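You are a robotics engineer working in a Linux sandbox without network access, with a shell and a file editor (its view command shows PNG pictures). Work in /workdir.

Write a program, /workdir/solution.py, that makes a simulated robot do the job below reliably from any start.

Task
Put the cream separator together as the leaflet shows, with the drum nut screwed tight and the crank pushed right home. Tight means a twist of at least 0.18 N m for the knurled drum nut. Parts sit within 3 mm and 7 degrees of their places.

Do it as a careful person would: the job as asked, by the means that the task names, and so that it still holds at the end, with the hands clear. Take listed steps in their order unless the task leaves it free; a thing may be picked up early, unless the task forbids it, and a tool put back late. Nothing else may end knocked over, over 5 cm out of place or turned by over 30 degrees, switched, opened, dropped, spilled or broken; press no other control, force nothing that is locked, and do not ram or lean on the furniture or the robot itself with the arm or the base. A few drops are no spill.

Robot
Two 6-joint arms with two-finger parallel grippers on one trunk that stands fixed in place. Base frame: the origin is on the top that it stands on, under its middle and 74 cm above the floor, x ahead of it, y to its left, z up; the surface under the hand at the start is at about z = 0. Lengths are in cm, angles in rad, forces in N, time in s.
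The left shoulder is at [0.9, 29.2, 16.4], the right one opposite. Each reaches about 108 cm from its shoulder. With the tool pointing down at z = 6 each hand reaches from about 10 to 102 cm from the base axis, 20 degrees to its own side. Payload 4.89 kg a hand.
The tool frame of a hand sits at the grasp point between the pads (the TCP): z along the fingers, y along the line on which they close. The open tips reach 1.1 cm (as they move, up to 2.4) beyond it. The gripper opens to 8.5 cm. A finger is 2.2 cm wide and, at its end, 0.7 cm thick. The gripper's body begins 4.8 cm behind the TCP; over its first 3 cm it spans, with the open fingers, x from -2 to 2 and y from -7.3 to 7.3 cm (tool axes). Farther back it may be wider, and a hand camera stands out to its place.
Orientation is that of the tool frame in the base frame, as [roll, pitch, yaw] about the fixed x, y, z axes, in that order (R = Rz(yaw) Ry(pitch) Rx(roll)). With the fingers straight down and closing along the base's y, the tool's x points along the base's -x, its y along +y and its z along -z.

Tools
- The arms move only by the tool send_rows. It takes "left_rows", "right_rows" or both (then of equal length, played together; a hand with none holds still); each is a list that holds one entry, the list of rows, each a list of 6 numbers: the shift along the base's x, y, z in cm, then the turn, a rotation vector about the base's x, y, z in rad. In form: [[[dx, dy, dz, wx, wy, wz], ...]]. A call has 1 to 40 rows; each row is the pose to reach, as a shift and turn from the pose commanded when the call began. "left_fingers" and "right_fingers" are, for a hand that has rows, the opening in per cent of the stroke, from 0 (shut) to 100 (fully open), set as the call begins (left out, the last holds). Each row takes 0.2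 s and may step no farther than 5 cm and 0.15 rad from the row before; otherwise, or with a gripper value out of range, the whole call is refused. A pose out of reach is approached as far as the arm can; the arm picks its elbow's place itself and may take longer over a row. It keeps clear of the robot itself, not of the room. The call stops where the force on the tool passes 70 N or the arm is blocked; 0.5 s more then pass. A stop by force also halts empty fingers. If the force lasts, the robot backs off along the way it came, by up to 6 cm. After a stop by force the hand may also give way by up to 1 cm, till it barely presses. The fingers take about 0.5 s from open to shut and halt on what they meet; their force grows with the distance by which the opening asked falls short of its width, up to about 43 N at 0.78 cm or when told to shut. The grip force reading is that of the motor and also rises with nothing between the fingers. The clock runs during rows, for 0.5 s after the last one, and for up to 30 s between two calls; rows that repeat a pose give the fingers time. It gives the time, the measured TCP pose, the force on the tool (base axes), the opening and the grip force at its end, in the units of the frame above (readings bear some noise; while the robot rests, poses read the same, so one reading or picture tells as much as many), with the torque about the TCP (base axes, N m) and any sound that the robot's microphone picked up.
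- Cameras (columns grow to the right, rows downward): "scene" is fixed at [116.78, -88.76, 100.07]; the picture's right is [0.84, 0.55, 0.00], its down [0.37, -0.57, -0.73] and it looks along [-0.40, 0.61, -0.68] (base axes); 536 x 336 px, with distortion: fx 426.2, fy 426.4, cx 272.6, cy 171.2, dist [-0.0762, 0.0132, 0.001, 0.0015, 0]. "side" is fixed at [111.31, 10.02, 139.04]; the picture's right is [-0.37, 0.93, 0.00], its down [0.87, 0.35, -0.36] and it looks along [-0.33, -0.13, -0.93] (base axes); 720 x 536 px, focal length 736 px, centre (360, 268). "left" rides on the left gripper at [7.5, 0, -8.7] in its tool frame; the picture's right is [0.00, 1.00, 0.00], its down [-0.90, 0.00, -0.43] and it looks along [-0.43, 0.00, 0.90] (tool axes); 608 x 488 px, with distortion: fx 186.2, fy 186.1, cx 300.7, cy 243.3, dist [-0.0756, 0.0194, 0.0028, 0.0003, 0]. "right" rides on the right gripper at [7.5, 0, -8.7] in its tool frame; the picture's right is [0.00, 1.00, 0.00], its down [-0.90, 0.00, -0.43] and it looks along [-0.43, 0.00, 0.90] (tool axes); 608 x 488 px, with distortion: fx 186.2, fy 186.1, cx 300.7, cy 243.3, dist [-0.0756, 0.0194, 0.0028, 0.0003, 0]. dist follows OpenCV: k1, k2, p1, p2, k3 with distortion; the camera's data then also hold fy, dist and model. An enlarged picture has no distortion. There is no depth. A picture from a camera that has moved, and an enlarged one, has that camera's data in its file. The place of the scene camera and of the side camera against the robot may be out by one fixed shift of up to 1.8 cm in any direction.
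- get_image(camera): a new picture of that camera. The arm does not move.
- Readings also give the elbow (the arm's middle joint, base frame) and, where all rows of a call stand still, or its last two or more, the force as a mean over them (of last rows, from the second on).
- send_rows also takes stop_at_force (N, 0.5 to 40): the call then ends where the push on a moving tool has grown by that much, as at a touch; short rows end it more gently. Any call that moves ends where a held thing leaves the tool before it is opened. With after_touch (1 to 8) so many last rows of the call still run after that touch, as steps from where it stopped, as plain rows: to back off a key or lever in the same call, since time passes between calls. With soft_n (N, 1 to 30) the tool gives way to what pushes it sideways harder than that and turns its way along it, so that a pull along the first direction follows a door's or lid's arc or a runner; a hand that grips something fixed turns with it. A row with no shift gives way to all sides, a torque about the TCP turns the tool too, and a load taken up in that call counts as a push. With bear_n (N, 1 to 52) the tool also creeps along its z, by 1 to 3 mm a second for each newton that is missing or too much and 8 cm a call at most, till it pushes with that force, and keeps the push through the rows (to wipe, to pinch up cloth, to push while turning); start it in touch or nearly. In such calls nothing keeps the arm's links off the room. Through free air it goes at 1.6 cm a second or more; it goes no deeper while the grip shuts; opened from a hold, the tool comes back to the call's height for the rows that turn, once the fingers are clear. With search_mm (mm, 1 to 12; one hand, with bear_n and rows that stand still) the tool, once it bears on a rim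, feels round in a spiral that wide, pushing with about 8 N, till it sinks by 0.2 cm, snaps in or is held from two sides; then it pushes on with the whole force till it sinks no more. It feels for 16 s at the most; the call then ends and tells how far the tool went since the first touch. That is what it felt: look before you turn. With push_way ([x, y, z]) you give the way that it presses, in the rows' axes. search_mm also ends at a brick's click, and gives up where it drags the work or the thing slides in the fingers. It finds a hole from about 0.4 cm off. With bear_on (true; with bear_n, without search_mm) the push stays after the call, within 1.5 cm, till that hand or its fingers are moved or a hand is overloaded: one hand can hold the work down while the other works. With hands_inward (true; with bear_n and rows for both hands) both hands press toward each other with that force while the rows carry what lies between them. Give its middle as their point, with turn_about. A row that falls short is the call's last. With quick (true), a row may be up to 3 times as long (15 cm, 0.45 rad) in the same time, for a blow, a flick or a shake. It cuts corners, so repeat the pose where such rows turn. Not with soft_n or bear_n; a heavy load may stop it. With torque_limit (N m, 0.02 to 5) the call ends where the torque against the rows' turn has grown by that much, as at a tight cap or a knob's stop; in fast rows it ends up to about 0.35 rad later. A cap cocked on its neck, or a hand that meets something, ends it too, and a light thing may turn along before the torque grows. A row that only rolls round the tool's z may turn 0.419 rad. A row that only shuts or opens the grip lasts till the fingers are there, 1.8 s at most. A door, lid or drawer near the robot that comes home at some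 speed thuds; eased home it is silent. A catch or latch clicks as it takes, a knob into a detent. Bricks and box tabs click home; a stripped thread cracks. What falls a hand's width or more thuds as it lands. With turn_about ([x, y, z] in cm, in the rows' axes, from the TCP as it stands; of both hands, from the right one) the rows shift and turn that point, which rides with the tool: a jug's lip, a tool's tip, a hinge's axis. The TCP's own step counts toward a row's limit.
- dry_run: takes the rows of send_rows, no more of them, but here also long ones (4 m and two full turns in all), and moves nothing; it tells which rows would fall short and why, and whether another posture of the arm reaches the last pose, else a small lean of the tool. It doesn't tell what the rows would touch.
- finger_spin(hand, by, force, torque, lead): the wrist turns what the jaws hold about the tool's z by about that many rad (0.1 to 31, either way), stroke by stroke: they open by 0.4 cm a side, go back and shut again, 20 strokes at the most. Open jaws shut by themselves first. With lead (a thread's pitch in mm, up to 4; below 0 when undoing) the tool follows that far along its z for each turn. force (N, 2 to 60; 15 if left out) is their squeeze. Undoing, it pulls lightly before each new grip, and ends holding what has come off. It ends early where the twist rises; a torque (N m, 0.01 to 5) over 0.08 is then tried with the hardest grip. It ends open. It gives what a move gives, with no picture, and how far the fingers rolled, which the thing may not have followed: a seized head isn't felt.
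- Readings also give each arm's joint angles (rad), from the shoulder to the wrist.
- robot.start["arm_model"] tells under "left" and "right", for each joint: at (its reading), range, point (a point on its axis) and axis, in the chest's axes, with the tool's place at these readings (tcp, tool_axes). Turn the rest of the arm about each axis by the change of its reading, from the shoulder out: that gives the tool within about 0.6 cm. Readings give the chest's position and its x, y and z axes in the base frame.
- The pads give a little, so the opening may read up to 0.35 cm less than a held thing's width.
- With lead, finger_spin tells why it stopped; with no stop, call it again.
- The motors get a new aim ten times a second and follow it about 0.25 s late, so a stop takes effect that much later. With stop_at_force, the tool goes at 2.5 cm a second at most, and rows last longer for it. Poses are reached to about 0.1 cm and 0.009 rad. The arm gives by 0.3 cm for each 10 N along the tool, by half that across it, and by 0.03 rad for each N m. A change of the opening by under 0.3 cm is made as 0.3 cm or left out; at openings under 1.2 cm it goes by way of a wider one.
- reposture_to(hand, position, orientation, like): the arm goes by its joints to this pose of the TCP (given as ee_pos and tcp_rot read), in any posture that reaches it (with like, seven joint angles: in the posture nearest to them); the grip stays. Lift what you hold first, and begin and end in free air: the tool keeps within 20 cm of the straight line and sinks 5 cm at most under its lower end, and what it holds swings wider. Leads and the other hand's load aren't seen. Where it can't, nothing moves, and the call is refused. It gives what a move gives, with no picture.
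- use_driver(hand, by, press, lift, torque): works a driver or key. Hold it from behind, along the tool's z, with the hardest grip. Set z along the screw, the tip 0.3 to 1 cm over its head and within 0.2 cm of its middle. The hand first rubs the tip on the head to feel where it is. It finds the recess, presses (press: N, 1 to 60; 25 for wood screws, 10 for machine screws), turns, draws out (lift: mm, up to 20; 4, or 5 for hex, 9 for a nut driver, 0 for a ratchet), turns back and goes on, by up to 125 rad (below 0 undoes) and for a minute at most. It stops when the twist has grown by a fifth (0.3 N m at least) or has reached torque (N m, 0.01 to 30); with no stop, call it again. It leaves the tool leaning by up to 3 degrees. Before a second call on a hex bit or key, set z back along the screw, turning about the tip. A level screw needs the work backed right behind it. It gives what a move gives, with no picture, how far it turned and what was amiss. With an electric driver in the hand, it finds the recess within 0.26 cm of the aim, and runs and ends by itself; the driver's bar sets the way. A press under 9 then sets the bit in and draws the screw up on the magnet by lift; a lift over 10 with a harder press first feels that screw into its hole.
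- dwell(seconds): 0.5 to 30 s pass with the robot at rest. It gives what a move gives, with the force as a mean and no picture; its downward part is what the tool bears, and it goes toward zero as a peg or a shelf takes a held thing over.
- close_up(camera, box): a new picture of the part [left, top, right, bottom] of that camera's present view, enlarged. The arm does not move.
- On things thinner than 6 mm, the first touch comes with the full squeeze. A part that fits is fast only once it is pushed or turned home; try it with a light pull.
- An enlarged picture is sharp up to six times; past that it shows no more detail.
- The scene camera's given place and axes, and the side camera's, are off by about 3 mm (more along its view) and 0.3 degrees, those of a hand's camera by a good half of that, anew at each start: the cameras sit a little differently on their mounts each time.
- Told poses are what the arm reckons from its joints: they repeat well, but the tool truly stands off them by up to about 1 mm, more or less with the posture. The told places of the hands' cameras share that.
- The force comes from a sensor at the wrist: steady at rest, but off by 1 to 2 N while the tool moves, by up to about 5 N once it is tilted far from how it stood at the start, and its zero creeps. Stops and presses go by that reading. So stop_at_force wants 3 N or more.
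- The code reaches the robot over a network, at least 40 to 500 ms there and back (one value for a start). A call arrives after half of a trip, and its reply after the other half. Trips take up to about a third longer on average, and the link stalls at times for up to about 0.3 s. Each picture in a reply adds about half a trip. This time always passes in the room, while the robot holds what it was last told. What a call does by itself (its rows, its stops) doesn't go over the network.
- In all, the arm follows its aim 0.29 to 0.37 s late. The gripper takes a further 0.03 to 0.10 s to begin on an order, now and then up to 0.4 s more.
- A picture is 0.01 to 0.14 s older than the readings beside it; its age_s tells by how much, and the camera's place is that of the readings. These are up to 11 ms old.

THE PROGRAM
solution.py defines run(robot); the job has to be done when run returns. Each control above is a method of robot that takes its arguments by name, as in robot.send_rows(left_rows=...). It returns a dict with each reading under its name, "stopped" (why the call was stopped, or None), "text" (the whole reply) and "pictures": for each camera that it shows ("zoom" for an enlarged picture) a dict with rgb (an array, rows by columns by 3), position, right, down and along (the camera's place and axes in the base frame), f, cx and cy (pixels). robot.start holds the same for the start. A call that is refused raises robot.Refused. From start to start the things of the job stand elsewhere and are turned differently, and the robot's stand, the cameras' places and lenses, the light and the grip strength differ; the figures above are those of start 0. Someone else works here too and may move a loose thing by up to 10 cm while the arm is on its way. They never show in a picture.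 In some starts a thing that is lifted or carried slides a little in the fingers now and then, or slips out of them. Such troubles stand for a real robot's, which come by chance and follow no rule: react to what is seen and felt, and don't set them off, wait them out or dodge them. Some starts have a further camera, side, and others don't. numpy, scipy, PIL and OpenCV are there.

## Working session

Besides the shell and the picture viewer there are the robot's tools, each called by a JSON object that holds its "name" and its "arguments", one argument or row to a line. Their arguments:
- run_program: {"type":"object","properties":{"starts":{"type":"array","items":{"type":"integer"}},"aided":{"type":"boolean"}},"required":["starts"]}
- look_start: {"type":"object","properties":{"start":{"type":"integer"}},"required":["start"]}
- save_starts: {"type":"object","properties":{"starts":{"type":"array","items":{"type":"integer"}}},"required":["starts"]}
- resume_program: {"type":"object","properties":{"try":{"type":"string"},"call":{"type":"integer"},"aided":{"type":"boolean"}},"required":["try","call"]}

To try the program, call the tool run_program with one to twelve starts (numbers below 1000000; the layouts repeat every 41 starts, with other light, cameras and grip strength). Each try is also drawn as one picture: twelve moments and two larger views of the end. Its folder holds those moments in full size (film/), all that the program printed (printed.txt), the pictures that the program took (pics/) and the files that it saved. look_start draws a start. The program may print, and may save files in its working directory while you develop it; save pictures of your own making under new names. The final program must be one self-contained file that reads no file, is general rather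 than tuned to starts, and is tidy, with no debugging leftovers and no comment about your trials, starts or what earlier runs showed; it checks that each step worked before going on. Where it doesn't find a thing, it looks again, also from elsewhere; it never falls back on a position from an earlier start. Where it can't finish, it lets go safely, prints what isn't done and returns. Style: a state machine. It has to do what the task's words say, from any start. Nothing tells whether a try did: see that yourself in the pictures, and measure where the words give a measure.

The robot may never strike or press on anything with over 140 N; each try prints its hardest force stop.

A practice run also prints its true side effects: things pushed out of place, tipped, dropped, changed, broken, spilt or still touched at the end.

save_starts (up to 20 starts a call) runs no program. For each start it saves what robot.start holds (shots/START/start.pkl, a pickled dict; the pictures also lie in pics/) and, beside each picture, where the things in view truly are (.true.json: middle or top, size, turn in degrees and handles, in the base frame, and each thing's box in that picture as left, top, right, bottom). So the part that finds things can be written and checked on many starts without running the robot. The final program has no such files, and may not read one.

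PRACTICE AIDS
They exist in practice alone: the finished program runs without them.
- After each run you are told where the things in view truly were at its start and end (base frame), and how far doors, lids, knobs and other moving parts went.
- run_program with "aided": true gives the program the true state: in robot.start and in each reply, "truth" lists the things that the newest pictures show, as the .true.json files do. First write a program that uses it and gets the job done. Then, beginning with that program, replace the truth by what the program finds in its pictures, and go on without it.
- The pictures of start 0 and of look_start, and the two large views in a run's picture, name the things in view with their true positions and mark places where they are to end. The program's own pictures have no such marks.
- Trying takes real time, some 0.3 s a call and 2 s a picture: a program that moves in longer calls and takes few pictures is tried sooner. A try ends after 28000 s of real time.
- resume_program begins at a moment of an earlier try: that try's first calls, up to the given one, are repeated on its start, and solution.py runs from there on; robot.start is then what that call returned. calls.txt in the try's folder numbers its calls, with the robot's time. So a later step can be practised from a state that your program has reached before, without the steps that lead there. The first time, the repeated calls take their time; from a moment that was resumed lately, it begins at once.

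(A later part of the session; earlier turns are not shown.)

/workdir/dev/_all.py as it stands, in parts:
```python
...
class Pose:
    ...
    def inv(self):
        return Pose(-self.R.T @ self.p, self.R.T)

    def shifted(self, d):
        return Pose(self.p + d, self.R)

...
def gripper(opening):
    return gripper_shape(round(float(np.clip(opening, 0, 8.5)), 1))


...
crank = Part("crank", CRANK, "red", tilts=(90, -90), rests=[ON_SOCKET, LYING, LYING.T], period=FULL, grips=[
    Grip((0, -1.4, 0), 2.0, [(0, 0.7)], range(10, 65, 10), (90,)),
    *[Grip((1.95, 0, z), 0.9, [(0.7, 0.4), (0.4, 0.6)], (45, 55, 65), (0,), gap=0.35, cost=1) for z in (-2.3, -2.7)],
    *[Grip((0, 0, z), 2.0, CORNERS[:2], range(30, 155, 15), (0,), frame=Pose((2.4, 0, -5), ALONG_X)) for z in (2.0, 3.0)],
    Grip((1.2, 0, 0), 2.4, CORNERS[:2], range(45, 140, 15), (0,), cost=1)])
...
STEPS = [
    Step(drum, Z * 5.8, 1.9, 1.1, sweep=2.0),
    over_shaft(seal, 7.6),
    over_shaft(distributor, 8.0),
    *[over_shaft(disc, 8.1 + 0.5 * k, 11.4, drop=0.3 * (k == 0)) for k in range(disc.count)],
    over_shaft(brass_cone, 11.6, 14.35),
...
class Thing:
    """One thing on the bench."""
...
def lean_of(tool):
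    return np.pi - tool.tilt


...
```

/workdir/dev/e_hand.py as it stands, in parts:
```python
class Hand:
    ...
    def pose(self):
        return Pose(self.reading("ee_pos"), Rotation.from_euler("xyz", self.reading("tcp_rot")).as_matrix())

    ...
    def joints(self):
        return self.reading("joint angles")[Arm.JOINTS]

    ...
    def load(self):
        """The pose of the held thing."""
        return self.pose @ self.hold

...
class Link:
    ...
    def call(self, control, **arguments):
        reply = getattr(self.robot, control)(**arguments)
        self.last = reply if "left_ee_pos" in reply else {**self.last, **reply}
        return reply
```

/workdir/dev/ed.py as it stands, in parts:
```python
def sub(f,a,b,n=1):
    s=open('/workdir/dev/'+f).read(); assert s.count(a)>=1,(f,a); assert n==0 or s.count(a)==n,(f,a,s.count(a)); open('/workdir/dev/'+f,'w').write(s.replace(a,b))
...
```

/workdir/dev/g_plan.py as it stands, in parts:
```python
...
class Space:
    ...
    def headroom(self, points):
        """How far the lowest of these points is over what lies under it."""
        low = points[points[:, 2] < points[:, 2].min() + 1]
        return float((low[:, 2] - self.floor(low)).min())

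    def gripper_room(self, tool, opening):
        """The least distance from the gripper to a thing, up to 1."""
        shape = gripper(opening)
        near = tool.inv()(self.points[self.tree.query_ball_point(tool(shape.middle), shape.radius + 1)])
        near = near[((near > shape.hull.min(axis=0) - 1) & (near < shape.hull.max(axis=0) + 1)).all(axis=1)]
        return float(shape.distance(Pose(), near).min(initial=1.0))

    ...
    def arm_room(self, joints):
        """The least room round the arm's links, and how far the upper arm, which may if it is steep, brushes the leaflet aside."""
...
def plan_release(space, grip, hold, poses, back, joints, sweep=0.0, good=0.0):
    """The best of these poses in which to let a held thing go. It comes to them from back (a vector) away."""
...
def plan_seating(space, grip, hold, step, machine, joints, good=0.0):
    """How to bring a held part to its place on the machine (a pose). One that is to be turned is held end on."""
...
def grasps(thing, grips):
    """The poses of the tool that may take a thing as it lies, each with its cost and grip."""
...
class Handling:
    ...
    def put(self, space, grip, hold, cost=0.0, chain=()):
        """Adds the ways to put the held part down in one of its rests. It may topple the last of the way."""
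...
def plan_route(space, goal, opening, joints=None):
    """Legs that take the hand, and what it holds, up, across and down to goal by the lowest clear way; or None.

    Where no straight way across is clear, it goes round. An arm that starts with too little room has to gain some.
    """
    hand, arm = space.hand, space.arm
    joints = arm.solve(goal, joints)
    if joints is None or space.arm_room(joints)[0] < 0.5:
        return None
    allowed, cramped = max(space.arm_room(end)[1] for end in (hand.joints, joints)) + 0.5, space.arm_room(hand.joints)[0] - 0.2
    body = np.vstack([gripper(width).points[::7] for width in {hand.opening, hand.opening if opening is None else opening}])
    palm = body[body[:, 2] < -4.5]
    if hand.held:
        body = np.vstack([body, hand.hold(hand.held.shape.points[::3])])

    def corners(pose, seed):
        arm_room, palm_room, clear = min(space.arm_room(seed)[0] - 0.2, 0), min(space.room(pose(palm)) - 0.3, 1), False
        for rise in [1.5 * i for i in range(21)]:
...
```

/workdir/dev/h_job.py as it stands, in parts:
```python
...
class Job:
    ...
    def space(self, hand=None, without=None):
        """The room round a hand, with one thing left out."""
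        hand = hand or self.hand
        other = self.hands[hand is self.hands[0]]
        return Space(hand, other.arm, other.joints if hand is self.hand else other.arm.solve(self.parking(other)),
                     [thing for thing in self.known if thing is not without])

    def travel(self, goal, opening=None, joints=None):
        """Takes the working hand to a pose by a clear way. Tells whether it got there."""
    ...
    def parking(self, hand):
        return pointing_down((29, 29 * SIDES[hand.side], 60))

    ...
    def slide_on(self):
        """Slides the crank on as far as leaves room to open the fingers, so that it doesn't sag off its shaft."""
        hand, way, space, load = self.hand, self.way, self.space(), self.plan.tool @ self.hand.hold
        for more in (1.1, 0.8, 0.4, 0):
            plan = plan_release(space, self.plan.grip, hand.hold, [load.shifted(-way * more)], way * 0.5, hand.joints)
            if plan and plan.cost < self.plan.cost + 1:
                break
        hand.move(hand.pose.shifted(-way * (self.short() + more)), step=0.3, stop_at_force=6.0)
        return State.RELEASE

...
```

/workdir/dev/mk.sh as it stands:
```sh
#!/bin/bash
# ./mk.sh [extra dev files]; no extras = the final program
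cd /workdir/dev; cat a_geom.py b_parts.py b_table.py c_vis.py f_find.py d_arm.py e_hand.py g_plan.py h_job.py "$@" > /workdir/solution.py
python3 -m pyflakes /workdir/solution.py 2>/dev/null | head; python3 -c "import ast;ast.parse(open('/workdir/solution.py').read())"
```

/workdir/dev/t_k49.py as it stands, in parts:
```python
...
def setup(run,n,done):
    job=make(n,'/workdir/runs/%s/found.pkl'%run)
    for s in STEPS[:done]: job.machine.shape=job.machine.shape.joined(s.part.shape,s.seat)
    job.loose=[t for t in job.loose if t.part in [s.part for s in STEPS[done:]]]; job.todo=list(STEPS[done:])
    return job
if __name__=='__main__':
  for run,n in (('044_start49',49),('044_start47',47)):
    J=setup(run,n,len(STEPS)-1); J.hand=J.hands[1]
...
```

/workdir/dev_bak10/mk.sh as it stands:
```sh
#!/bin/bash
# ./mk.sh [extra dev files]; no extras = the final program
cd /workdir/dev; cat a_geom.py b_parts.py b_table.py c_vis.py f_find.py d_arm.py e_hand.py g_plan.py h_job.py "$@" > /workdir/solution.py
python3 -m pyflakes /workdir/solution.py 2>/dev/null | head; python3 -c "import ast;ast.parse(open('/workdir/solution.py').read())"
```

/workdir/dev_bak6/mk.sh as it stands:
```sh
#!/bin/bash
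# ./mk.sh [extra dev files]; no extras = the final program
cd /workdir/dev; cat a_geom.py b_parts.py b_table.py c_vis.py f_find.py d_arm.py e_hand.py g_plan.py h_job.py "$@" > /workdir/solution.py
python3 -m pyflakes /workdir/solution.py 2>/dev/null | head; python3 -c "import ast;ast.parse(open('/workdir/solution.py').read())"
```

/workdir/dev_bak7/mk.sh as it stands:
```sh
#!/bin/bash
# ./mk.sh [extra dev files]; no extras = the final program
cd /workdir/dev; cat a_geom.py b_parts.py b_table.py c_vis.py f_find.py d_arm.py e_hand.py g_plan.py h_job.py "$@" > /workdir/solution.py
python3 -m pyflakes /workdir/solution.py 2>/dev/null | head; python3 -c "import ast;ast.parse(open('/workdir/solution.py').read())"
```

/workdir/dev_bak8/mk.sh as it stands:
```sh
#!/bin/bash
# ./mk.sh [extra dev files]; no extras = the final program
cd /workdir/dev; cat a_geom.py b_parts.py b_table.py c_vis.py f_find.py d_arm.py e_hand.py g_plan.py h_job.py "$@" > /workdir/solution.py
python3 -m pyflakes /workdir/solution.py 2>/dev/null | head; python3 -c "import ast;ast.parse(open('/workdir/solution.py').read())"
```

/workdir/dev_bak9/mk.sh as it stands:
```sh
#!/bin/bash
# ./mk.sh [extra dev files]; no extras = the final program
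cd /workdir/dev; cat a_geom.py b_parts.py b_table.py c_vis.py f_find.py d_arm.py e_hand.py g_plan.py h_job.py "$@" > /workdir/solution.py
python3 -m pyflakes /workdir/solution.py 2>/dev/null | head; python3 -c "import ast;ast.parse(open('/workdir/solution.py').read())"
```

```bash
cd /workdir/dev; ./mk.sh; cd ../runs; for r in 048_start88 048_start47 048_start43 048_start77; do echo $r; awk '/^INSERT crank/{p=1} p&&(/^[A-Z]/||/   T c/){print}' $r/log.txt | cut -c1-170 | sed 's/^ *//'; done; echo; grep -n "75\|force on\|passed" 048_start85/log.txt | grep -i "stopped\|over" | cut -c1-330 | head; grep "^[a-z0-9].* s, " 048_start85/log.txt
```

```text
048_start88
INSERT crank left t=310 c104
T c105 rows 20 tool [12.89, -2.26, 6.07] F [-1.1, 2.6, -1.5] stand [60.5, 2.7, 5.2] y96.0 t0; crank [59.4, 14.6, 5.0] y96.0 t1
T c106 rows 5 tool [10.81, -2.15, 5.96] F [4.0, 2.9, -2.5] stand [60.5, 2.7, 5.2] y96.0 t0; crank [59.5, 12.5, 5.0] y95.0 t2
SLIDE_ON crank left t=328 c106
T c107 rows 2 tool [10.81, -2.15, 5.96] F [-0.9, 2.6, -1.4] stand [60.5, 2.7, 5.2] y96.0 t0; crank [59.5, 12.5, 5.0] y95.0 t2
RELEASE crank left t=330 c107
T c108 rows 3 tool [10.96, -2.16, 5.96] F [3.5, 3.6, -1.0] stand [60.5, 2.7, 5.2] y96.0 t0; crank [59.6, 12.4, 4.9] y96.0 t2
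T c109 rows 6 tool [10.78, -7.33, 8.36] F [-1.5, 3.0, -0.9] stand [60.5, 2.7, 5.2] y96.0 t0; crank [59.6, 12.4, 4.9] y96.0 t2
PUSH_HOME crank left t=334 c109
T c110 rows 22 tool [15.37, -0.01, 8.65] F [0.7, 0.8, 0.5] stand [60.5, 2.7, 5.2] y96.0 t0; crank [59.6, 12.4, 4.9] y96.0 t2
T c111 rows 25 tool [12.69, -0.02, 8.6] F [1.4, 1.0, 0.2] stand [60.5, 2.7, 5.2] y96.0 t0; crank [59.6, 12.4, 4.9] y96.0 t2
T c112 rows 15 tool [12.66, -0.03, 8.61] F [9.5, 0.0, 0.6] stand [60.5, 2.7, 5.2] y96.0 t0; crank [59.6, 12.4, 4.9] y96.0 t2
T c113 rows 4 tool [12.83, -0.01, 8.63] F [0.6, 0.7, 0.3] stand [60.5, 2.7, 5.2] y96.0 t0; crank [59.6, 12.4, 4.9] y96.0 t2
T c114 rows 11 tool [13.04, -0.03, 11.47] F [0.5, 0.8, -0.2] stand [60.5, 2.7, 5.2] y96.0 t0; crank [59.6, 12.4, 4.9] y96.0 t2
T c115 rows 7 tool [15.38, -0.03, 11.56] F [0.1, 0.8, 0.2] stand [60.5, 2.7, 5.2] y96.0 t0; crank [59.6, 12.4, 4.9] y96.0 t2
CHECK crank left t=357 c115
FINISH  left t=357 c117
The separator is put together.
048_start47
INSERT crank left t=335 c102
T c103 rows 19 tool [12.63, -2.13, 5.67] F [0.6, -0.7, -0.5] stand [60.5, 2.7, 5.2] y96.0 t0; crank [59.4, 14.4, 5.0] y96.0 t0
T c104 rows 5 tool [10.71, -2.2, 5.63] F [6.2, -0.1, -1.6] stand [60.5, 2.7, 5.2] y95.0 t0; crank [59.6, 12.4, 4.9] y95.0 t1
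SLIDE_ON crank left t=350 c104
T c105 rows 4 tool [11.1, -2.21, 5.6] F [0.7, -0.8, 0.6] stand [60.5, 2.7, 5.2] y95.0 t0; crank [59.6, 12.8, 4.9] y95.0 t1
RELEASE crank left t=351 c105
T c106 rows 3 tool [11.09, -2.21, 5.59] F [0.5, -0.8, 0.9] stand [60.5, 2.7, 5.2] y95.0 t0; crank [59.6, 12.7, 4.9] y96.0 t3
T c107 rows 6 tool [11.06, -7.48, 7.95] F [0.9, -0.6, 0.5] stand [60.5, 2.7, 5.2] y95.0 t0; crank [59.6, 12.7, 4.9] y96.0 t3
PUSH_HOME crank left t=355 c107
T c108 rows 22 tool [15.39, 0.01, 8.61] F [0.3, 0.6, 0.5] stand [60.5, 2.7, 5.2] y95.0 t0; crank [59.6, 12.7, 4.9] y96.0 t3
T c109 rows 25 tool [12.62, -0.05, 8.53] F [0.7, 0.5, 0.5] stand [60.5, 2.7, 5.2] y95.0 t0; crank [59.6, 12.4, 4.9] y95.0 t2
T c110 rows 15 tool [12.6, -0.05, 8.54] F [9.6, 0.6, 1.0] stand [60.5, 2.7, 5.2] y95.0 t0; crank [59.6, 12.4, 4.9] y95.0 t2
T c111 rows 4 tool [12.77, -0.06, 8.55] F [-0.3, 0.1, 0.0] stand [60.5, 2.7, 5.2] y95.0 t0; crank [59.6, 12.4, 4.9] y95.0 t2
T c112 rows 11 tool [13.0, 0.01, 11.46] F [-0.2, 0.9, -0.3] stand [60.5, 2.7, 5.2] y95.0 t0; crank [59.6, 12.4, 4.9] y95.0 t2
T c113 rows 7 tool [15.17, -0.07, 11.44] F [-0.7, -0.0, 0.4] stand [60.5, 2.7, 5.2] y95.0 t0; crank [59.6, 12.4, 4.9] y95.0 t2
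CHECK crank left t=378 c113
FINISH  left t=378 c115
The separator is put together.
048_start43
INSERT crank left t=244 c93
T c94 rows 19 tool [13.08, 2.72, 5.9] F [0.5, -1.1, -1.9] stand [59.7, 10.9, 5.2] y10.0 t0; crank [71.4, 12.8, 5.0] y8.0 t0
T c95 rows 5 tool [10.94, 2.64, 5.84] F [6.0, 0.0, -2.7] stand [59.6, 10.8, 5.2] y9.0 t0; crank [69.3, 12.4, 5.0] y9.0 t1
SLIDE_ON crank left t=271 c95
T c96 rows 2 tool [10.89, 2.66, 5.85] F [1.4, 2.1, -1.8] stand [59.6, 10.8, 5.2] y9.0 t0; crank [69.3, 12.4, 5.0] y9.0 t1
RELEASE crank left t=272 c96
T c97 rows 3 tool [10.98, 2.62, 5.82] F [4.4, 1.8, -2.6] stand [59.6, 10.8, 5.2] y9.0 t0; crank [69.2, 12.4, 4.9] y9.0 t2
T c98 rows 6 tool [10.83, 7.43, 8.55] F [0.3, -1.0, -1.8] stand [59.6, 10.8, 5.2] y9.0 t0; crank [69.2, 12.4, 4.9] y9.0 t2
PUSH_HOME crank left t=276 c98
T c99 rows 24 tool [15.33, 0.1, 8.62] F [-0.2, -0.2, -0.3] stand [59.6, 10.8, 5.2] y9.0 t0; crank [69.2, 12.4, 4.9] y9.0 t2
T c100 rows 25 tool [12.76, -0.05, 8.6] F [0.3, -0.4, -0.5] stand [59.6, 10.8, 5.2] y9.0 t0; crank [69.2, 12.4, 4.9] y9.0 t1
T c101 rows 15 tool [12.75, -0.04, 8.64] F [9.6, -0.5, -0.5] stand [59.6, 10.8, 5.2] y9.0 t0; crank [69.3, 12.4, 5.0] y9.0 t1
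T c102 rows 4 tool [12.87, -0.1, 8.61] F [-0.5, -0.3, -0.7] stand [59.6, 10.8, 5.2] y9.0 t0; crank [69.2, 12.4, 4.9] y9.0 t2
T c103 rows 11 tool [13.1, -0.08, 11.54] F [-0.3, -0.2, -0.9] stand [59.6, 10.8, 5.2] y9.0 t0; crank [69.2, 12.4, 4.9] y9.0 t2
T c104 rows 7 tool [15.37, -0.07, 11.44] F [-0.4, -0.4, -0.8] stand [59.6, 10.8, 5.2] y9.0 t0; crank [69.2, 12.4, 4.9] y9.0 t2
CHECK crank left t=300 c104
FINISH  left t=300 c106
The separator is put together.
048_start77
INSERT crank right t=163 c62
T c63 rows 18 tool [12.89, 2.2, 5.81] F [1.7, 1.7, -0.1] stand [60.1, 15.5, 5.2] y-121.0 t0; crank [54.0, 5.3, 5.0] y-121.0 t1
T c64 rows 5 tool [10.8, 1.9, 5.69] F [5.8, 2.2, 0.8] stand [60.0, 15.5, 5.2] y-122.0 t0; crank [54.8, 7.2, 5.0] y-120.0 t1
SLIDE_ON crank right t=194 c64
T c65 rows 5 tool [10.83, 1.91, 5.71] F [1.3, 1.1, 3.5] stand [60.0, 15.5, 5.2] y-122.0 t0; crank [54.9, 7.2, 5.0] y-120.0 t1
RELEASE crank right t=196 c65
T c66 rows 3 tool [11.03, 1.93, 5.71] F [7.4, 1.5, 3.8] stand [60.0, 15.5, 5.2] y-122.0 t0; crank [54.9, 7.2, 4.9] y-122.0 t2
T c67 rows 6 tool [10.76, 7.33, 7.9] F [0.8, 2.0, 3.5] stand [60.0, 15.5, 5.2] y-122.0 t0; crank [54.9, 7.2, 4.9] y-122.0 t2
PUSH_HOME crank right t=201 c67
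T c68 rows 25 tool [15.36, -0.01, 8.53] F [-0.2, 0.5, 0.4] stand [60.0, 15.5, 5.2] y-122.0 t0; crank [54.9, 7.2, 4.9] y-122.0 t2
T c69 rows 25 tool [12.76, -0.0, 8.59] F [-0.0, -0.4, 0.0] stand [60.0, 15.5, 5.2] y-122.0 t0; crank [54.9, 7.2, 4.9] y-122.0 t2
T c70 rows 15 tool [12.72, 0.0, 8.6] F [9.6, -0.1, 2.4] stand [60.0, 15.5, 5.2] y-122.0 t0; crank [54.9, 7.2, 4.9] y-122.0 t2
T c71 rows 4 tool [12.88, -0.03, 8.63] F [-0.0, 0.2, 0.7] stand [60.0, 15.5, 5.2] y-122.0 t0; crank [54.9, 7.2, 4.9] y-122.0 t2
T c72 rows 11 tool [13.04, 0.04, 11.53] F [0.3, -0.4, 0.2] stand [60.0, 15.5, 5.2] y-122.0 t0; crank [54.9, 7.2, 4.9] y-122.0 t2
T c73 rows 7 tool [15.47, -0.06, 11.51] F [-0.2, 0.3, 0.4] stand [60.0, 15.5, 5.2] y-122.0 t0; crank [54.9, 7.2, 4.9] y-122.0 t2
CHECK crank right t=228 c73
FINISH  right t=228 c75
The separator is put together.

142:    c146  {} -> [41.91, -20.43, 9.48] w3.07 F[-1.9, 0.0, 5.6] T[0.09, -0.21, -0.16]  stopped in row 19 (right hand): the force on the tool passed its limit at 75 N (the readings are from after the stop); the commanded pose is now the measured one
144 s, crank: there is no room to take it
248 s, crank: there is no room to take it
353 s, crank: there is no room to take it
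458 s, crank: there is no room to take it
562 s, crank: there is no room to take it
700 s, crank: put down to be taken anew
748 s, crank: put down to be taken anew
830 s, crank: in place
```

```bash
cd /workdir/runs; sed -n 128,150p 048_start85/log.txt | cut -c1-260; sed -n 2,6p 048_start85/log.txt | tail -1 | cut -c1-100; grep -m1 "stopper \[" 048_start85/log.txt | tr ';' '\n' | grep "stopper\|crank\|missing\|tray\|float\|nut"; awk '$1>=140 && $1<=150' 048_start85/calls.txt; cd ../dev; sed -n 1,84p g_plan.py
```

```text
    c136  {stop_at_force: 4.0} -> [40.74, -6.69, 2.83] w3.04 F[-0.3, -0.2, 0.2] T[0.04, -0.03, 0.01]  
    c137  {right_fingers: 0.0} -> [40.74, -6.68, 2.84] w1.98 F[-0.4, -0.3, 0.3] T[0.08, 0.03, -0.01]  
CARRY crank right t=682 c138
      plan right cost 17.94 lean 9 [40.74, -6.67, 2.84] j [0.6, 0.3, 2.1, 2.4, 1.7, -1.0] cpu 0.0
SET_DOWN crank right t=682 c138
      fit crank s0.59 n290 d[0.13, -0.15, -0.11] -> [33.17, -16.82, 3.74] y1 t92.1 err [0.13, -0.08, -0.05] t90 #29
    c141  {stop_at_force: 3.0} -> [37.39, -11.7, 3.41] w1.95 F[-0.6, -1.0, 0.3] T[0.15, -0.11, 0.0] load [33.08, -16.86, 1.9] y0 t90.1 
    c142  {right_fingers: 35.29} -> [37.39, -11.7, 3.41] w3.04 F[-0.5, -1.0, -0.1] T[0.14, -0.07, 0.0] load [33.08, -16.86, 1.9] y0 t90.1 
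700 s, crank: put down to be taken anew
CHOOSE crank right t=700 c143
      plan right cost 10.21 lean 60 [38.79, -11.83, 3.29] j [0.3, 0.7, 1.6, 1.3, 1.3, 0.1] cpu 3.1
APPROACH crank right t=700 c143
    c144  {right_fingers: 35.29} -> [44.19, -11.74, 6.39] w3.04 F[-0.4, -1.0, -0.8] T[0.08, 0.03, -0.14]  
      fit crank s0.59 n311 d[-0.13, 0.1, -0.18] -> [32.95, -16.76, 1.71] y-1 t90.3 err [0.07, 0.0, -0.08] t90 #30
    c146  {} -> [41.91, -20.43, 9.48] w3.07 F[-1.9, 0.0, 5.6] T[0.09, -0.21, -0.16]  stopped in row 19 (right hand): the force on the tool passed its limit at 75 N (the readings are from after the stop); the commanded pose is now the measured one
      fit crank s0.58 n621 d[0.05, 0.02, 0.03] -> [32.99, -16.75, 1.75] y-1 t90.4 err [0.13, 0.01, -0.02] t90 #31
      fit crank s0.58 n621 d[0.05, 0.02, 0.03] -> [32.99, -16.75, 1.75] y-1 t90.4 err [0.13, 0.01, -0.02] t90 #32
      plan right cost 10.16 lean 60 [38.78, -11.83, 3.28] j [0.3, 0.6, 1.7, 1.3, 1.3, 0.1] cpu 3.7
GRIP crank right t=716 c148
    c149  {right_fingers: 35.29} -> [42.08, -11.89, 5.15] w3.04 F[-0.6, -0.2, -0.3] T[0.02, -0.06, -0.03]  
    c150  {stop_at_force: 4.0} -> [38.77, -11.84, 3.31] w3.04 F[-0.4, -0.7, -1.2] T[0.09, 0.07, -0.09]  
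    c151  {right_fingers: 0.0} -> [38.77, -11.84, 3.31] w1.98 F[-0.2, -0.9, -0.8] T[0.12, 0.09, -0.13]  
CARRY crank right t=731 c152
    c20  {right_fingers: 100.0} -> [53.02, -8.97, 42.06] w8.51 F[0.1, -0.5, 0.0] T[0.08, -0.01, -0.0
 tray [36.03, -30.29, 0.06] y2 t0.0 0.48
 float chamber [25.64, 29.55, 0.17] y5 t1.1 0.64
 drum nut [43.02, -37.17, 0.85] y2 t7.4 0.59
 crank [46.61, -16.59, 1.84] y92 t90.7 0.51
 stopper [44.08, -21.63, 0.86] y92 t1.0 0.48
 float [43.68, -32.11, 0.75] y-2 t1.1 0.44 missing []
140 692.1 s close_up
141 695.7 s send_rows
142 697.6 s send_rows
143 699.8 s send_rows
144 706.9 s send_rows
145 707.3 s close_up
146 712.7 s send_rows
147 716.1 s send_rows
148 716.5 s close_up
149 723.4 s send_rows
150 727.2 s send_rows


# ---------------------------------------------------------------- planning

STEEPEST = np.radians(76)  # the tool's greatest lean from the vertical


class Space:
    """The room that the things and the other arm leave to a hand."""

    def __init__(self, hand, other_arm, other_joints, things):
        self.hand, self.arm = hand, hand.arm
        self.slabs = [thing for thing in things if thing.part in (tray, mat)]
        clouds = [thing.points[thing.shape.points[:, 2] > 1] if thing in self.slabs else thing.points
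                  for thing in things if thing.part is not leaflet]
        solid = np.vstack([*clouds, -100 * Z])
        paper = np.vstack([*[thing.points[::3] for thing in things if thing.part is leaflet], -100 * Z])
        self.points = np.vstack([solid, paper])
        self.tree, self.solid, self.paper = cKDTree(self.points), cKDTree(solid), cKDTree(paper)
        self.other, self.other_radii = other_arm.links(other_joints)
        hand_points = other_arm.chain(other_joints)[2](gripper(8.5).points[::100])
        self.other = np.vstack([self.other, hand_points])
        self.other_radii = np.r_[self.other_radii, np.ones(len(hand_points))]

    def floor(self, points, margin=0.3):
        return floor_under(points, self.slabs, margin)

    def headroom(self, points):
        """How far the lowest of these points is over what lies under it."""
        low = points[points[:, 2] < points[:, 2].min() + 1]
        return float((low[:, 2] - self.floor(low)).min())

    def gripper_room(self, tool, opening):
        """The least distance from the gripper to a thing, up to 1."""
        shape = gripper(opening)
        near = tool.inv()(self.points[self.tree.query_ball_point(tool(shape.middle), shape.radius + 1)])
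        near = near[((near > shape.hull.min(axis=0) - 1) & (near < shape.hull.max(axis=0) + 1)).all(axis=1)]
        return float(shape.distance(Pose(), near).min(initial=1.0))

    def room(self, points):
        """The least distance from these points to a thing, the bench or the other arm, up to 3."""
        things = self.tree.query(points, distance_upper_bound=3)[0].min()
        arm = (np.linalg.norm(points[::12, None] - self.other, axis=2) - self.other_radii).min() - 3
        return min(things, self.headroom(points), arm, 3.0)

    def arm_room(self, joints):
        """The least room round the arm's links, and how far the upper arm, which may if it is steep, brushes the leaflet aside."""
        middles, radii = self.arm.links(joints)
        other = (np.linalg.norm(middles[:, None] - self.other, axis=2) - self.other_radii).min(axis=1) - 3
        paper, give = self.paper.query(middles)[0] - 0.5, (radii >= 5) * np.interp(joints[1], (0.45, 0.8), (8, 0))
        housings = np.interp(np.linalg.norm(middles - middles[-1], axis=1), (8, 14), (0, 2))  # stand out behind the hand
        room = np.min([self.solid.query(middles)[0] - housings, other, middles[:, 2] - 0.8, paper + give], axis=0)
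        return float((room - radii).min()), float(np.max(radii - paper, initial=0))

    def posture(self, tool, shifts, sweep=0.0):
        """The joints for a pose that the arm can take and leave by these shifts, and what the posture costs; or None."""
        joints = self.arm.solve(tool)
        if joints is None or joints[5] + sweep > self.arm.high[5] - 0.1:
            return None
        shifted = [self.arm.solve(tool.shifted(shift), joints) for shift in shifts]
        if any(other is None for other in shifted):
            return None
        rooms, brushes = zip(*[self.arm_room(other) for other in [joints, *shifted]])
        spare = np.minimum(joints - self.arm.low, self.arm.high - joints).min()
        stretch = crowding(joints[2] - 0.35, 0.5) + crowding(abs(np.sin(joints[4])) - 0.3, 0.3)
        cost = crowding(min(rooms), 4) + 1.2 * max(brushes) + crowding(spare, 0.5) + stretch
        return (joints, cost) if min(rooms) > 1.0 else None


def crowding(room, wanted):
    """What it costs to have less room than wanted."""
    return 3 * np.maximum(1 - room / wanted, 0) ** 2


def lean_of(tool):
    return np.pi - tool.tilt


class Plan:
    """A pose for a hand's tool and what it costs, with the joints for it, the grip and the thing's pose in the tool."""

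    def __init__(self, cost, hand, tool, joints, grip=None, hold=None):
        self.cost, self.hand, self.tool, self.joints, self.grip, self.hold = cost, hand, tool, joints, grip, hold
```

```bash
cd /workdir/dev; grep -n "def plan_grasp" -A26 g_plan.py; grep -n "self.travel(" h_job.py | cut -c1-170; grep -n "aside" ../dev_bak*/h_job.py | grep "room" | cut -c1-220 | tail -4; cat t_plan.py | head -64
```

```text
222:def plan_grasp(space, thing, tool, grip):
223-    """The plan to take a thing with the tool at this pose, or None if there is no room for it."""
224-    out = grip.way_out(tool)
225-    if min(space.headroom(tool(gripper(w).hull)) for w in (grip.open, grip.width)) < 0.04:
226-        return None
227-    if min(gripper(grip.open).distance(tool.shifted(out * d), thing.points).min() for d in (0, 1, 2.5)) < 0.03:
228-        return None
229-    room = min(space.gripper_room(tool.shifted(shift), grip.open) for shift in (0 * out, 2 * out, 4 * out, 2.5 * Z))
230-    posture = space.posture(tool, [6 * Z, 6 * out]) if room > 0.12 else None
231-    if posture is None:
232-        return None
233-    cost = crowding(room, 1.0) + posture[1] + 0.05 * abs(posture[0][5] - space.hand.joints[5])
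234-    return Plan(cost, space.hand, tool, posture[0], grip, tool.inv() @ thing.pose)
235-
236-
237-class Handling:
238-    """A search for a cheap chain of grasps and set-downs that brings a part to its place on the machine.
239-
240-    Each branch is a generator that yields what it expects the whole chain to cost before it does more work; the
241-    branch that expects least goes on.
242-    """
243-
244-    DETOUR = 8.0  # what a set-down and a new grasp cost
245-    FAIR = 1.5  # a set-down or a later grasp that costs less than this is followed up at once
246-
247-    def __init__(self, spaces, step, machine, axes, spots):
248-        self.spaces, self.step, self.part, self.machine, self.spots = spaces, step, step.part, machine, spots
96:            self.travel(self.parking(self.hand))
107:            if self.travel(places[np.argmin([max(cost, 0.3) for _, cost in postures])], 8.5):
124:                if posture and self.travel(place, None if hand.held else 8.5, posture[0]):
131:        if self.travel(pointing_down((33 + shift[0], (8 + shift[1]) * SIDES[self.hand.side], 52)), 8.5):
145:            if self.travel(pointing_down(self.machine.pose.p + Z * height, yaw), 8.5):
264:            if joints is not None and abs(joints[5] - hand.joints[5]) < 2 and self.travel(aside, joints=joints):
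302:        return self.travel(plan.tool.shifted(out * (min(inside, 3.5) + distance)), plan.grip.open, plan.joints)
445:            if self.travel(plan.tool.shifted(Z * 2.5), 0.0, plan.joints):
485:            self.travel(foot.tool, joints=foot.joints)
486:        arrived = self.holds() and self.travel(goal, joints=plan.joints)
497:        self.travel(plan.tool.shifted(Z * (2 if self.holds() else 5)), joints=plan.joints)
651:            arrived = self.travel(plan.tool.shifted(way * back), 0.0, plan.joints)
789:        if plan and self.travel(plan.tool, joints=plan.joints):
823:        self.travel(self.parking(hand))
# offline planning test on surveyed layouts
import os; os.environ['OMP_NUM_THREADS']='1'; os.environ['OPENBLAS_NUM_THREADS']='1'
import sys; sys.path.insert(0,'/workdir/dev')
from ut import *
globals().update(G:=lib('a_geom.py','b_parts.py','b_table.py','c_vis.py','f_find.py','d_arm.py','e_hand.py','g_plan.py','h_job.py'))
import pickle,time
PARTS=list(dict.fromkeys(s.part for s in STEPS))
from multiprocessing import Pool
class Fake:
    class Refused(Exception): pass
    def __init__(s,n): s.start=pickle.load(open(f'/workdir/shots/{n%41}/start.pkl','rb'))
def put(h,P,j=None):
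    j=h.arm.solve(P,j); L=h.link.last=dict(h.link.last)
    L[h.side+'_ee_pos']=P.p; L[h.side+'_tcp_rot']=Rotation.from_matrix(P.R).as_euler('xyz'); L[h.side+'_joint angles']=np.insert(j,2,0)
def make(n,f=None):
    J=Job(Fake(n)); PB={p.name:p for p in PARTS+FIXTURES+[stand]}
    th=[Thing(PB[nm],Pose(p,R),s) for nm,p,R,s in pickle.load(open(f or f'/workdir/surveys/{n}_found.pkl','rb'))]
    J.fixtures=[t for t in th if t.part in FIXTURES]; J.machine=[t for t in th if t.part is stand][0]; J.loose=[t for t in th if t.part in PARTS]
    for t in J.fixtures+[J.machine]: t.pose.p[2]=0
    if not f: J.fixtures+=[Thing(pedestal,t.pose) for t in J.fixtures if t.part is tray]
    u=np.vstack([t.points[:,:2] for t in th if t.part is not tub]); J.bench=np.array([u.min(0)-[0,4],u.max(0)+[0,4]])
    for h in J.hands: put(h,J.parking(h))
    if not f:
        P={t.part:t for t in J.fixtures}; P[mat].pose.p[0]=P[tray].pose.p[0]+12.5; J.fixtures.append(Thing(tub,P[mat].pose.shifted([-24,23,0])))
        if n in (7,13): P[leaflet].pose.p[1]={7:6.9,13:8.4}[n]
    sp=J.space()
    for t in J.loose:
        lv=min((0,.8,1.7),key=lambda z:abs(z-t.pose.p[2]))
        if t.pose.tilt<.07: t.pose=Pose([*t.pose.p[:2],lv],swing(t.pose.axis,Z)@t.pose.R)
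        else: t.pose=t.pose.shifted(-Z*sp.headroom(t.points))
    def travel(goal,opening=None,joints=None):
        legs=plan_route(J.space(),goal,opening,joints)
        if legs is None: J.log.append('NOROUTE'); 
        put(J.hand,goal,joints); return True
    J.travel=travel; J.log=[]
    return J
def job(n):
    J=make(n); out=[]; T0=time.time()
    for s in STEPS[:int(os.environ.get('K',0))]:
        J.machine.shape=J.machine.shape.joined(s.part.shape,s.seat); J.loose.remove([t for t in J.loose if t.part is s.part][0]); J.todo.pop(0)
    while J.todo:
        t0=time.time(); J.log=[]; st=J.choose(); name=J.step.part.name[:7]
        if st is State.APPROACH:
            h,p,t=J.hand,J.plan,J.target; J.stand_off(p,t,3.5); J.loose.remove(t)
            h.held,h.hold=t,p.hold; put(h,p.tool.shifted(Z*2.5),p.joints); h.link.last[h.side+'_gripper_width']=p.grip.width
            st=J.carry(); q=J.plan
            s='%s:%s%.1f/%.0f'%(name,h.side[0],p.cost,np.degrees(lean_of(p.tool)))+('>%.0f'%np.degrees(lean_of(q.tool)) if st is State.AIM else '>DOWN')
            if st is State.SET_DOWN:
                sp=J.space(); t.pose=h.load; q=J.best_set_down()
                if q:
                    J.travel(q.tool.shifted(Z*2),joints=q.joints); t.pose=q.tool@h.hold; s+='%.0f/t%.0f@%d,%d'%(np.degrees(lean_of(q.tool)),np.degrees(t.pose.tilt),*t.middle[:2])
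                    if t.part.period==0: t.pose=Pose([*t.pose.p[:2],J.space().floor(t.pose.p[None])[0]],swing(t.pose.axis,Z)@t.pose.R)
                    else: t.pose=t.pose.shifted(-Z*.15)
                    J.loose.append(t); J.tries+=1
                    if J.tries<4: h.held=None; out.append(s+''.join(J.log)); continue
            h.held=None
        else: s=name+':NONE'
        if time.time()-t0>3: s+='(%.0fs)'%(time.time()-t0)
        if J.log or 'NONE' in s or 'DOWN' in s or '(' in s or (name!='seal' and (p.cost>1.5 or lean_of(p.tool)>.5)) or J.tries: out.append(s+''.join(J.log))
        J.machine.shape=J.machine.shape.joined(J.step.part.shape,J.step.seat); J.todo.pop(0); J.tries=0
    print(n,'%.0fs'%(time.time()-T0),' '.join(out),flush=True)
if __name__=='__main__':
    ns=[int(a) for a in sys.argv[1:]] or [0,3,7,12,13,20,21,25,28,31,34,38]
    Pool(2).map(job,ns,1)
```

```bash
cd /workdir/dev; cat > e27.py <<'E'
from ed import *
sub('h_job.py','''            if joints is not None and abs(joints[5] - hand.joints[5]) < 2 and self.travel(aside, joints=joints):
''','''            clear = self.space().gripper_room(aside, hand.opening) > 0.8 and space.headroom(aside(gripper(hand.opening).hull)) > 0.8
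            if clear and joints is not None and abs(joints[5] - hand.joints[5]) < 2 and self.travel(aside, joints=joints):
''')
sub('g_plan.py','''    if joints is None or space.arm_room(joints)[0] < 0.5:
        return None
''','''    if joints is None or space.arm_room(joints)[0] < 0.5 or space.gripper_room(goal, hand.opening if opening is None else opening) < 0:
        return None
''')
sub('h_job.py','''        """Slides the crank on as far as leaves room to open the fingers, so that it doesn't sag off its shaft."""
''','''        """Slides the crank on, so that it doesn't sag off its shaft, as far as the fingers can open clear of the gear housing."""
''')
sub('h_job.py','''        for more in (1.1, 0.8, 0.4, 0):
            plan = plan_release(space, self.plan.grip, hand.hold, [load.shifted(-way * more)], way * 0.5, hand.joints)
''','''        for more in (1.1, 0.8, 0.5, 0.25, 0):
            plan = plan_release(space, self.plan.grip, hand.hold, [load.shifted(-way * (more + 0.6))], way * 0.5, hand.joints)
''')
sub('e_hand.py','''        self.last = reply if "left_ee_pos" in reply else {**self.last, **reply}
''','''        self.last = reply if "left_ee_pos" in reply else {**self.last, **reply}
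        if "passed its limit" in (reply["stopped"] or ""):
            print(f"{self.last['clock']:.0f} s: {reply['stopped']}")
''')
E
python3 e27.py; cat > t_so.py <<'E'
from t_plan import *
from t_k49 import setup
for run,n in (('044_start47',47),('044_start43',43),('045_start77',77)):
  J=setup(run,n,len(STEPS)-1); J.loose=[]
  for h in J.hands:
    J.hand=h; sp=J.space(); seen=set()
    t=Thing(crank,J.machine.pose@STEPS[-1].seat)
    for more,tool,grip in grasps(t,crank.grips):
        hold=tool.inv()@t.pose; p=plan_seating(sp,grip,hold,STEPS[-1],J.machine.pose,h.joints)
        if not p: continue
        put(h,p.tool,p.joints); h.hold=hold; h.held=t; J.plan=p; got=[]
        h.move=lambda P,**k: got.append(P); J.slide_on(); out=((got[0]@hold).p-t.pose.p)@J.way
        key=(crank.grips.index(grip),round(out,2),round(sp.gripper_room(got[0],grip.open),1)); seen.add(key); h.held=None; put(h,J.parking(h))
    print(n,h.side,sorted(seen))
E
python3 t_so.py; grep -n '"stopped"\|\x27stopped' ../dev/z_dev.py | head -2 | cut -c1-120; time python3 t_plan.py 0 3 7 12 20 21 25 28 | cut -c1-330
```

```text
47 right [(0, np.float64(0.95), 1.0)]
47 left [(0, np.float64(0.1), 0.5), (0, np.float64(0.1), 0.7), (0, np.float64(0.4), 0.7), (0, np.float64(0.4), 0.8), (0, np.float64(0.4), 0.9), (0, np.float64(0.7), 1.0), (1, np.float64(1.2), 0.1), (1, np.float64(1.2), 0.3), (2, np.float64(1.2), 0.0), (2, np.float64(1.2), 0.3)]
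43 right [(1, np.float64(0.7), 0.2), (1, np.float64(0.7), 0.6), (1, np.float64(0.95), 0.3), (1, np.float64(1.2), 0.1), (2, np.float64(0.7), 0.3), (2, np.float64(0.7), 0.6), (2, np.float64(1.2), 0.0), (2, np.float64(1.2), 0.1), (2, np.float64(1.2), 0.3)]
43 left [(0, np.float64(0.4), 0.9), (1, np.float64(0.7), 0.2), (1, np.float64(1.2), 0.1), (2, np.float64(1.2), 0.0), (2, np.float64(1.2), 0.3)]
77 right [(0, np.float64(0.1), 0.5), (0, np.float64(0.4), 0.7), (0, np.float64(0.4), 0.8), (0, np.float64(0.4), 0.9), (0, np.float64(0.7), 1.0), (1, np.float64(0.95), 0.3), (1, np.float64(1.2), 0.1), (1, np.float64(1.2), 0.3), (2, np.float64(1.2), 0.0), (2, np.float64(1.2), 0.3)]
77 left [(0, np.float64(0.1), 0.7), (0, np.float64(0.4), 0.7), (0, np.float64(0.4), 0.8), (0, np.float64(0.4), 0.9), (0, np.float64(0.7), 1.0)]
0 37s seal:l4.3/45>45(5s) cone di:l2.0/0>0 cone di:l1.8/0>0 cone di:r2.0/0>0(4s) crank:r7.4/34>55
3 67s seal:r4.0/45>45(4s) cone di:r2.7/0>0(26s) cone di:r1.7/0>0 float:l1.8/0>0 crank:r12.3/3>DOWN0/t90@36,-13 crank:l4.8/35>55(3s)
7 80s seal:r4.1/45>45(4s) cone di:r2.0/0>0 cone di:r1.7/0>0 cone di:r1.5/24>0 stopper:r5.0/47>45(5s) crank:r20.2/1>DOWN0/t90@46,-8 crank:r12.5/45>DOWN48/t73@46,-8 crank:l3.8/13>60
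12 131s seal:l4.3/45>45(5s) cone di:l2.0/0>0(22s) cone di:r2.4/14>0(11s) cone di:r2.3/0>0 steel s:l4.8/0>0 tank:l2.7/30>30(6s) stopper:r5.2/58>30(5s) crank:r20.9/2>DOWN0/t90@34,-11 crank:r12.8/45>DOWN48/t73@43,-29 crank:r4.1/53>20(4s)
20 95s drum bo:r21.4/18>DOWN18/t107@34,-32 drum bo:r0.6/0>0 seal:r4.2/45>45(4s) cone di:r2.0/17>0(7s) cone di:r1.7/0>0 stopper:l2.7/39>45(5s) crank:r21.6/15>DOWN15/t90@47,30 crank:l10.4/45>DOWN48/t73@47,30 crank:l2.1/23>50
21 106s drum bo:r21.0/18>DOWN18/t107@34,-46 drum bo:r0.6/0>0 seal:r4.2/45>45(4s) cone di:r2.0/0>0 cone di:r1.6/0>0 cone di:r1.1/12>0(4s) cone di:r2.7/2>15 float:r1.7/0>0 crank:r20.9/1>DOWN0/t90@45,-24 crank:r11.3/45>DOWN48/t73@48,19 crank:l3.0/23>50
25 115s seal:l4.2/45>45(4s) cone di:l2.0/0>0(18s) cone di:l1.8/0>0 cone di:r1.9/0>0(4s) tank:l1.9/0>0 stopper:r13.4/10>DOWN5/t90@43,-28 stopper:r2.4/45>45(4s) crank:r19.6/0>DOWN0/t90@36,-9 crank:r12.3/45>DOWN48/t73@43,-28 crank:r4.0/43>30(4s)
28 50s drum bo:l8.9/6>DOWN45/t0@23,-36 drum bo:l0.3/0>0 seal:r4.7/45>45(4s) cone di:r1.9/0>0 cone di:r1.7/0>0 float:r1.8/0>0 stopper:r3.5/21>65(6s) crank:r11.7/1>DOWN0/t90@34,-15 crank:l4.3/25>65(3s)grep: warning: stray \ before x

real	5m54.913s
user	11m12.792s
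sys	0m0.415s
```

```bash
cd /workdir/dev; cat > t_so.py <<'E'
from t_plan import *
from t_k49 import setup
for run,n,k in (('044_start47',47,1),('044_start43',43,0),('045_start77',77,0)):
    J=setup(run,n,len(STEPS)-1); J.loose=[]; h=J.hand=J.hands[k]; sp=J.space()
    t=Thing(crank,J.machine.pose@STEPS[-1].seat)
    for more,tool,grip in grasps(t,crank.grips):
        hold=tool.inv()@t.pose; p=plan_seating(sp,grip,hold,STEPS[-1],J.machine.pose,h.joints)
        if not p or p.cost>3.5: continue
        load=p.tool@hold; res=[]
        for margin,mores in ((0,(1.1,.8,.4,0)),(0.6,(1.1,.8,.5,.25,0))):
            for m in mores:
                q=plan_release(sp,grip,hold,[load.shifted(-J.way*(m+margin))],J.way*.5,p.joints)
                if q and q.cost<p.cost+1: break
            res.append(round(1.2-m,2))
        print(n,'grip',crank.grips.index(grip),'lean %.0f cost %.1f'%(np.degrees(lean_of(p.tool)),p.cost),'old/new out',res,'room',[round(sp.gripper_room(p.tool.shifted(-J.way*(1.2-o)),grip.open),2) for o in (1.2,.95,.7,.4,.1)])
E
python3 t_so.py | sort -u | cut -c1-130 | head -60
```

```text
43 grip 1 lean 55 cost 1.0 old/new out [0.1, 0.7] room [0.29, 0.25, 0.2, 0.18, 0.1]
43 grip 1 lean 55 cost 2.1 old/new out [1.2, 1.2] room [0.07, 0.0, 0.0, 0.0, 0.0]
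43 grip 1 lean 65 cost 1.8 old/new out [0.1, 0.7] room [0.67, 0.63, 0.56, 0.48, 0.21]
43 grip 1 lean 65 cost 1.9 old/new out [0.4, 0.95] room [0.39, 0.33, 0.24, 0.15, 0.07]
43 grip 2 lean 55 cost 1.0 old/new out [0.8, 1.2] room [0.27, 0.19, 0.11, 0.06, 0.06]
43 grip 2 lean 55 cost 2.5 old/new out [1.2, 1.2] room [0.01, 0.0, 0.0, 0.0, 0.0]
43 grip 2 lean 65 cost 1.9 old/new out [0.1, 0.7] room [0.37, 0.37, 0.29, 0.19, 0.09]
43 grip 2 lean 65 cost 1.9 old/new out [0.1, 0.7] room [0.71, 0.63, 0.56, 0.47, 0.23]
43 grip 2 lean 65 cost 2.8 old/new out [1.2, 1.2] room [0.07, 0.1, 0.07, 0.0, 0.0]
47 grip 0 lean 10 cost 0.6 old/new out [0.1, 0.4] room [1.0, 1.0, 1.0, 0.85, 0.56]
47 grip 0 lean 20 cost 0.5 old/new out [0.1, 0.4] room [1.0, 1.0, 1.0, 0.76, 0.47]
47 grip 0 lean 30 cost 0.6 old/new out [0.1, 0.4] room [1.0, 1.0, 1.0, 0.74, 0.46]
47 grip 0 lean 30 cost 0.6 old/new out [0.1, 0.7] room [1.0, 1.0, 1.0, 0.74, 0.46]
47 grip 0 lean 40 cost 0.6 old/new out [0.1, 0.4] room [1.0, 1.0, 1.0, 0.78, 0.5]
47 grip 0 lean 40 cost 0.7 old/new out [0.1, 0.4] room [1.0, 1.0, 1.0, 0.78, 0.5]
47 grip 0 lean 50 cost 0.7 old/new out [0.1, 0.1] room [1.0, 1.0, 1.0, 0.82, 0.53]
47 grip 0 lean 60 cost 1.1 old/new out [0.1, 0.1] room [1.0, 1.0, 1.0, 0.94, 0.66]
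47 grip 0 lean 60 cost 1.2 old/new out [0.1, 0.1] room [1.0, 1.0, 1.0, 0.94, 0.66]
47 grip 1 lean 55 cost 2.1 old/new out [0.4, 1.2] room [0.29, 0.25, 0.2, 0.18, 0.1]
47 grip 1 lean 55 cost 3.2 old/new out [1.2, 1.2] room [0.07, 0.0, 0.0, 0.0, 0.0]
47 grip 2 lean 55 cost 2.2 old/new out [0.8, 1.2] room [0.27, 0.19, 0.11, 0.06, 0.06]
77 grip 0 lean 10 cost 0.5 old/new out [0.1, 0.4] room [1.0, 1.0, 1.0, 0.85, 0.56]
77 grip 0 lean 20 cost 0.5 old/new out [0.1, 0.4] room [1.0, 1.0, 1.0, 0.76, 0.47]
77 grip 0 lean 30 cost 0.5 old/new out [0.1, 0.4] room [1.0, 1.0, 1.0, 0.74, 0.46]
77 grip 0 lean 30 cost 0.9 old/new out [0.1, 0.7] room [1.0, 1.0, 1.0, 0.74, 0.46]
77 grip 0 lean 40 cost 0.6 old/new out [0.1, 0.4] room [1.0, 1.0, 1.0, 0.78, 0.5]
77 grip 0 lean 40 cost 1.0 old/new out [0.1, 0.4] room [1.0, 1.0, 1.0, 0.78, 0.5]
77 grip 0 lean 50 cost 0.9 old/new out [0.1, 0.1] room [1.0, 1.0, 1.0, 0.82, 0.53]
77 grip 0 lean 50 cost 1.5 old/new out [0.1, 0.1] room [1.0, 1.0, 1.0, 0.82, 0.53]
77 grip 1 lean 55 cost 1.8 old/new out [0.8, 1.2] room [0.29, 0.25, 0.2, 0.18, 0.1]
77 grip 1 lean 55 cost 2.0 old/new out [0.4, 0.95] room [0.29, 0.25, 0.2, 0.18, 0.1]
77 grip 1 lean 55 cost 2.8 old/new out [1.2, 1.2] room [0.07, 0.0, 0.0, 0.0, 0.0]
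77 grip 1 lean 55 cost 3.0 old/new out [1.2, 1.2] room [0.07, 0.0, 0.0, 0.0, 0.0]
77 grip 2 lean 55 cost 1.9 old/new out [0.8, 1.2] room [0.27, 0.19, 0.11, 0.06, 0.06]
77 grip 2 lean 55 cost 2.0 old/new out [0.8, 1.2] room [0.27, 0.19, 0.11, 0.06, 0.06]
77 grip 2 lean 55 cost 3.3 old/new out [1.2, 1.2] room [0.01, 0.0, 0.0, 0.0, 0.0]
77 grip 2 lean 55 cost 3.4 old/new out [1.2, 1.2] room [0.01, 0.0, 0.0, 0.0, 0.0]
```

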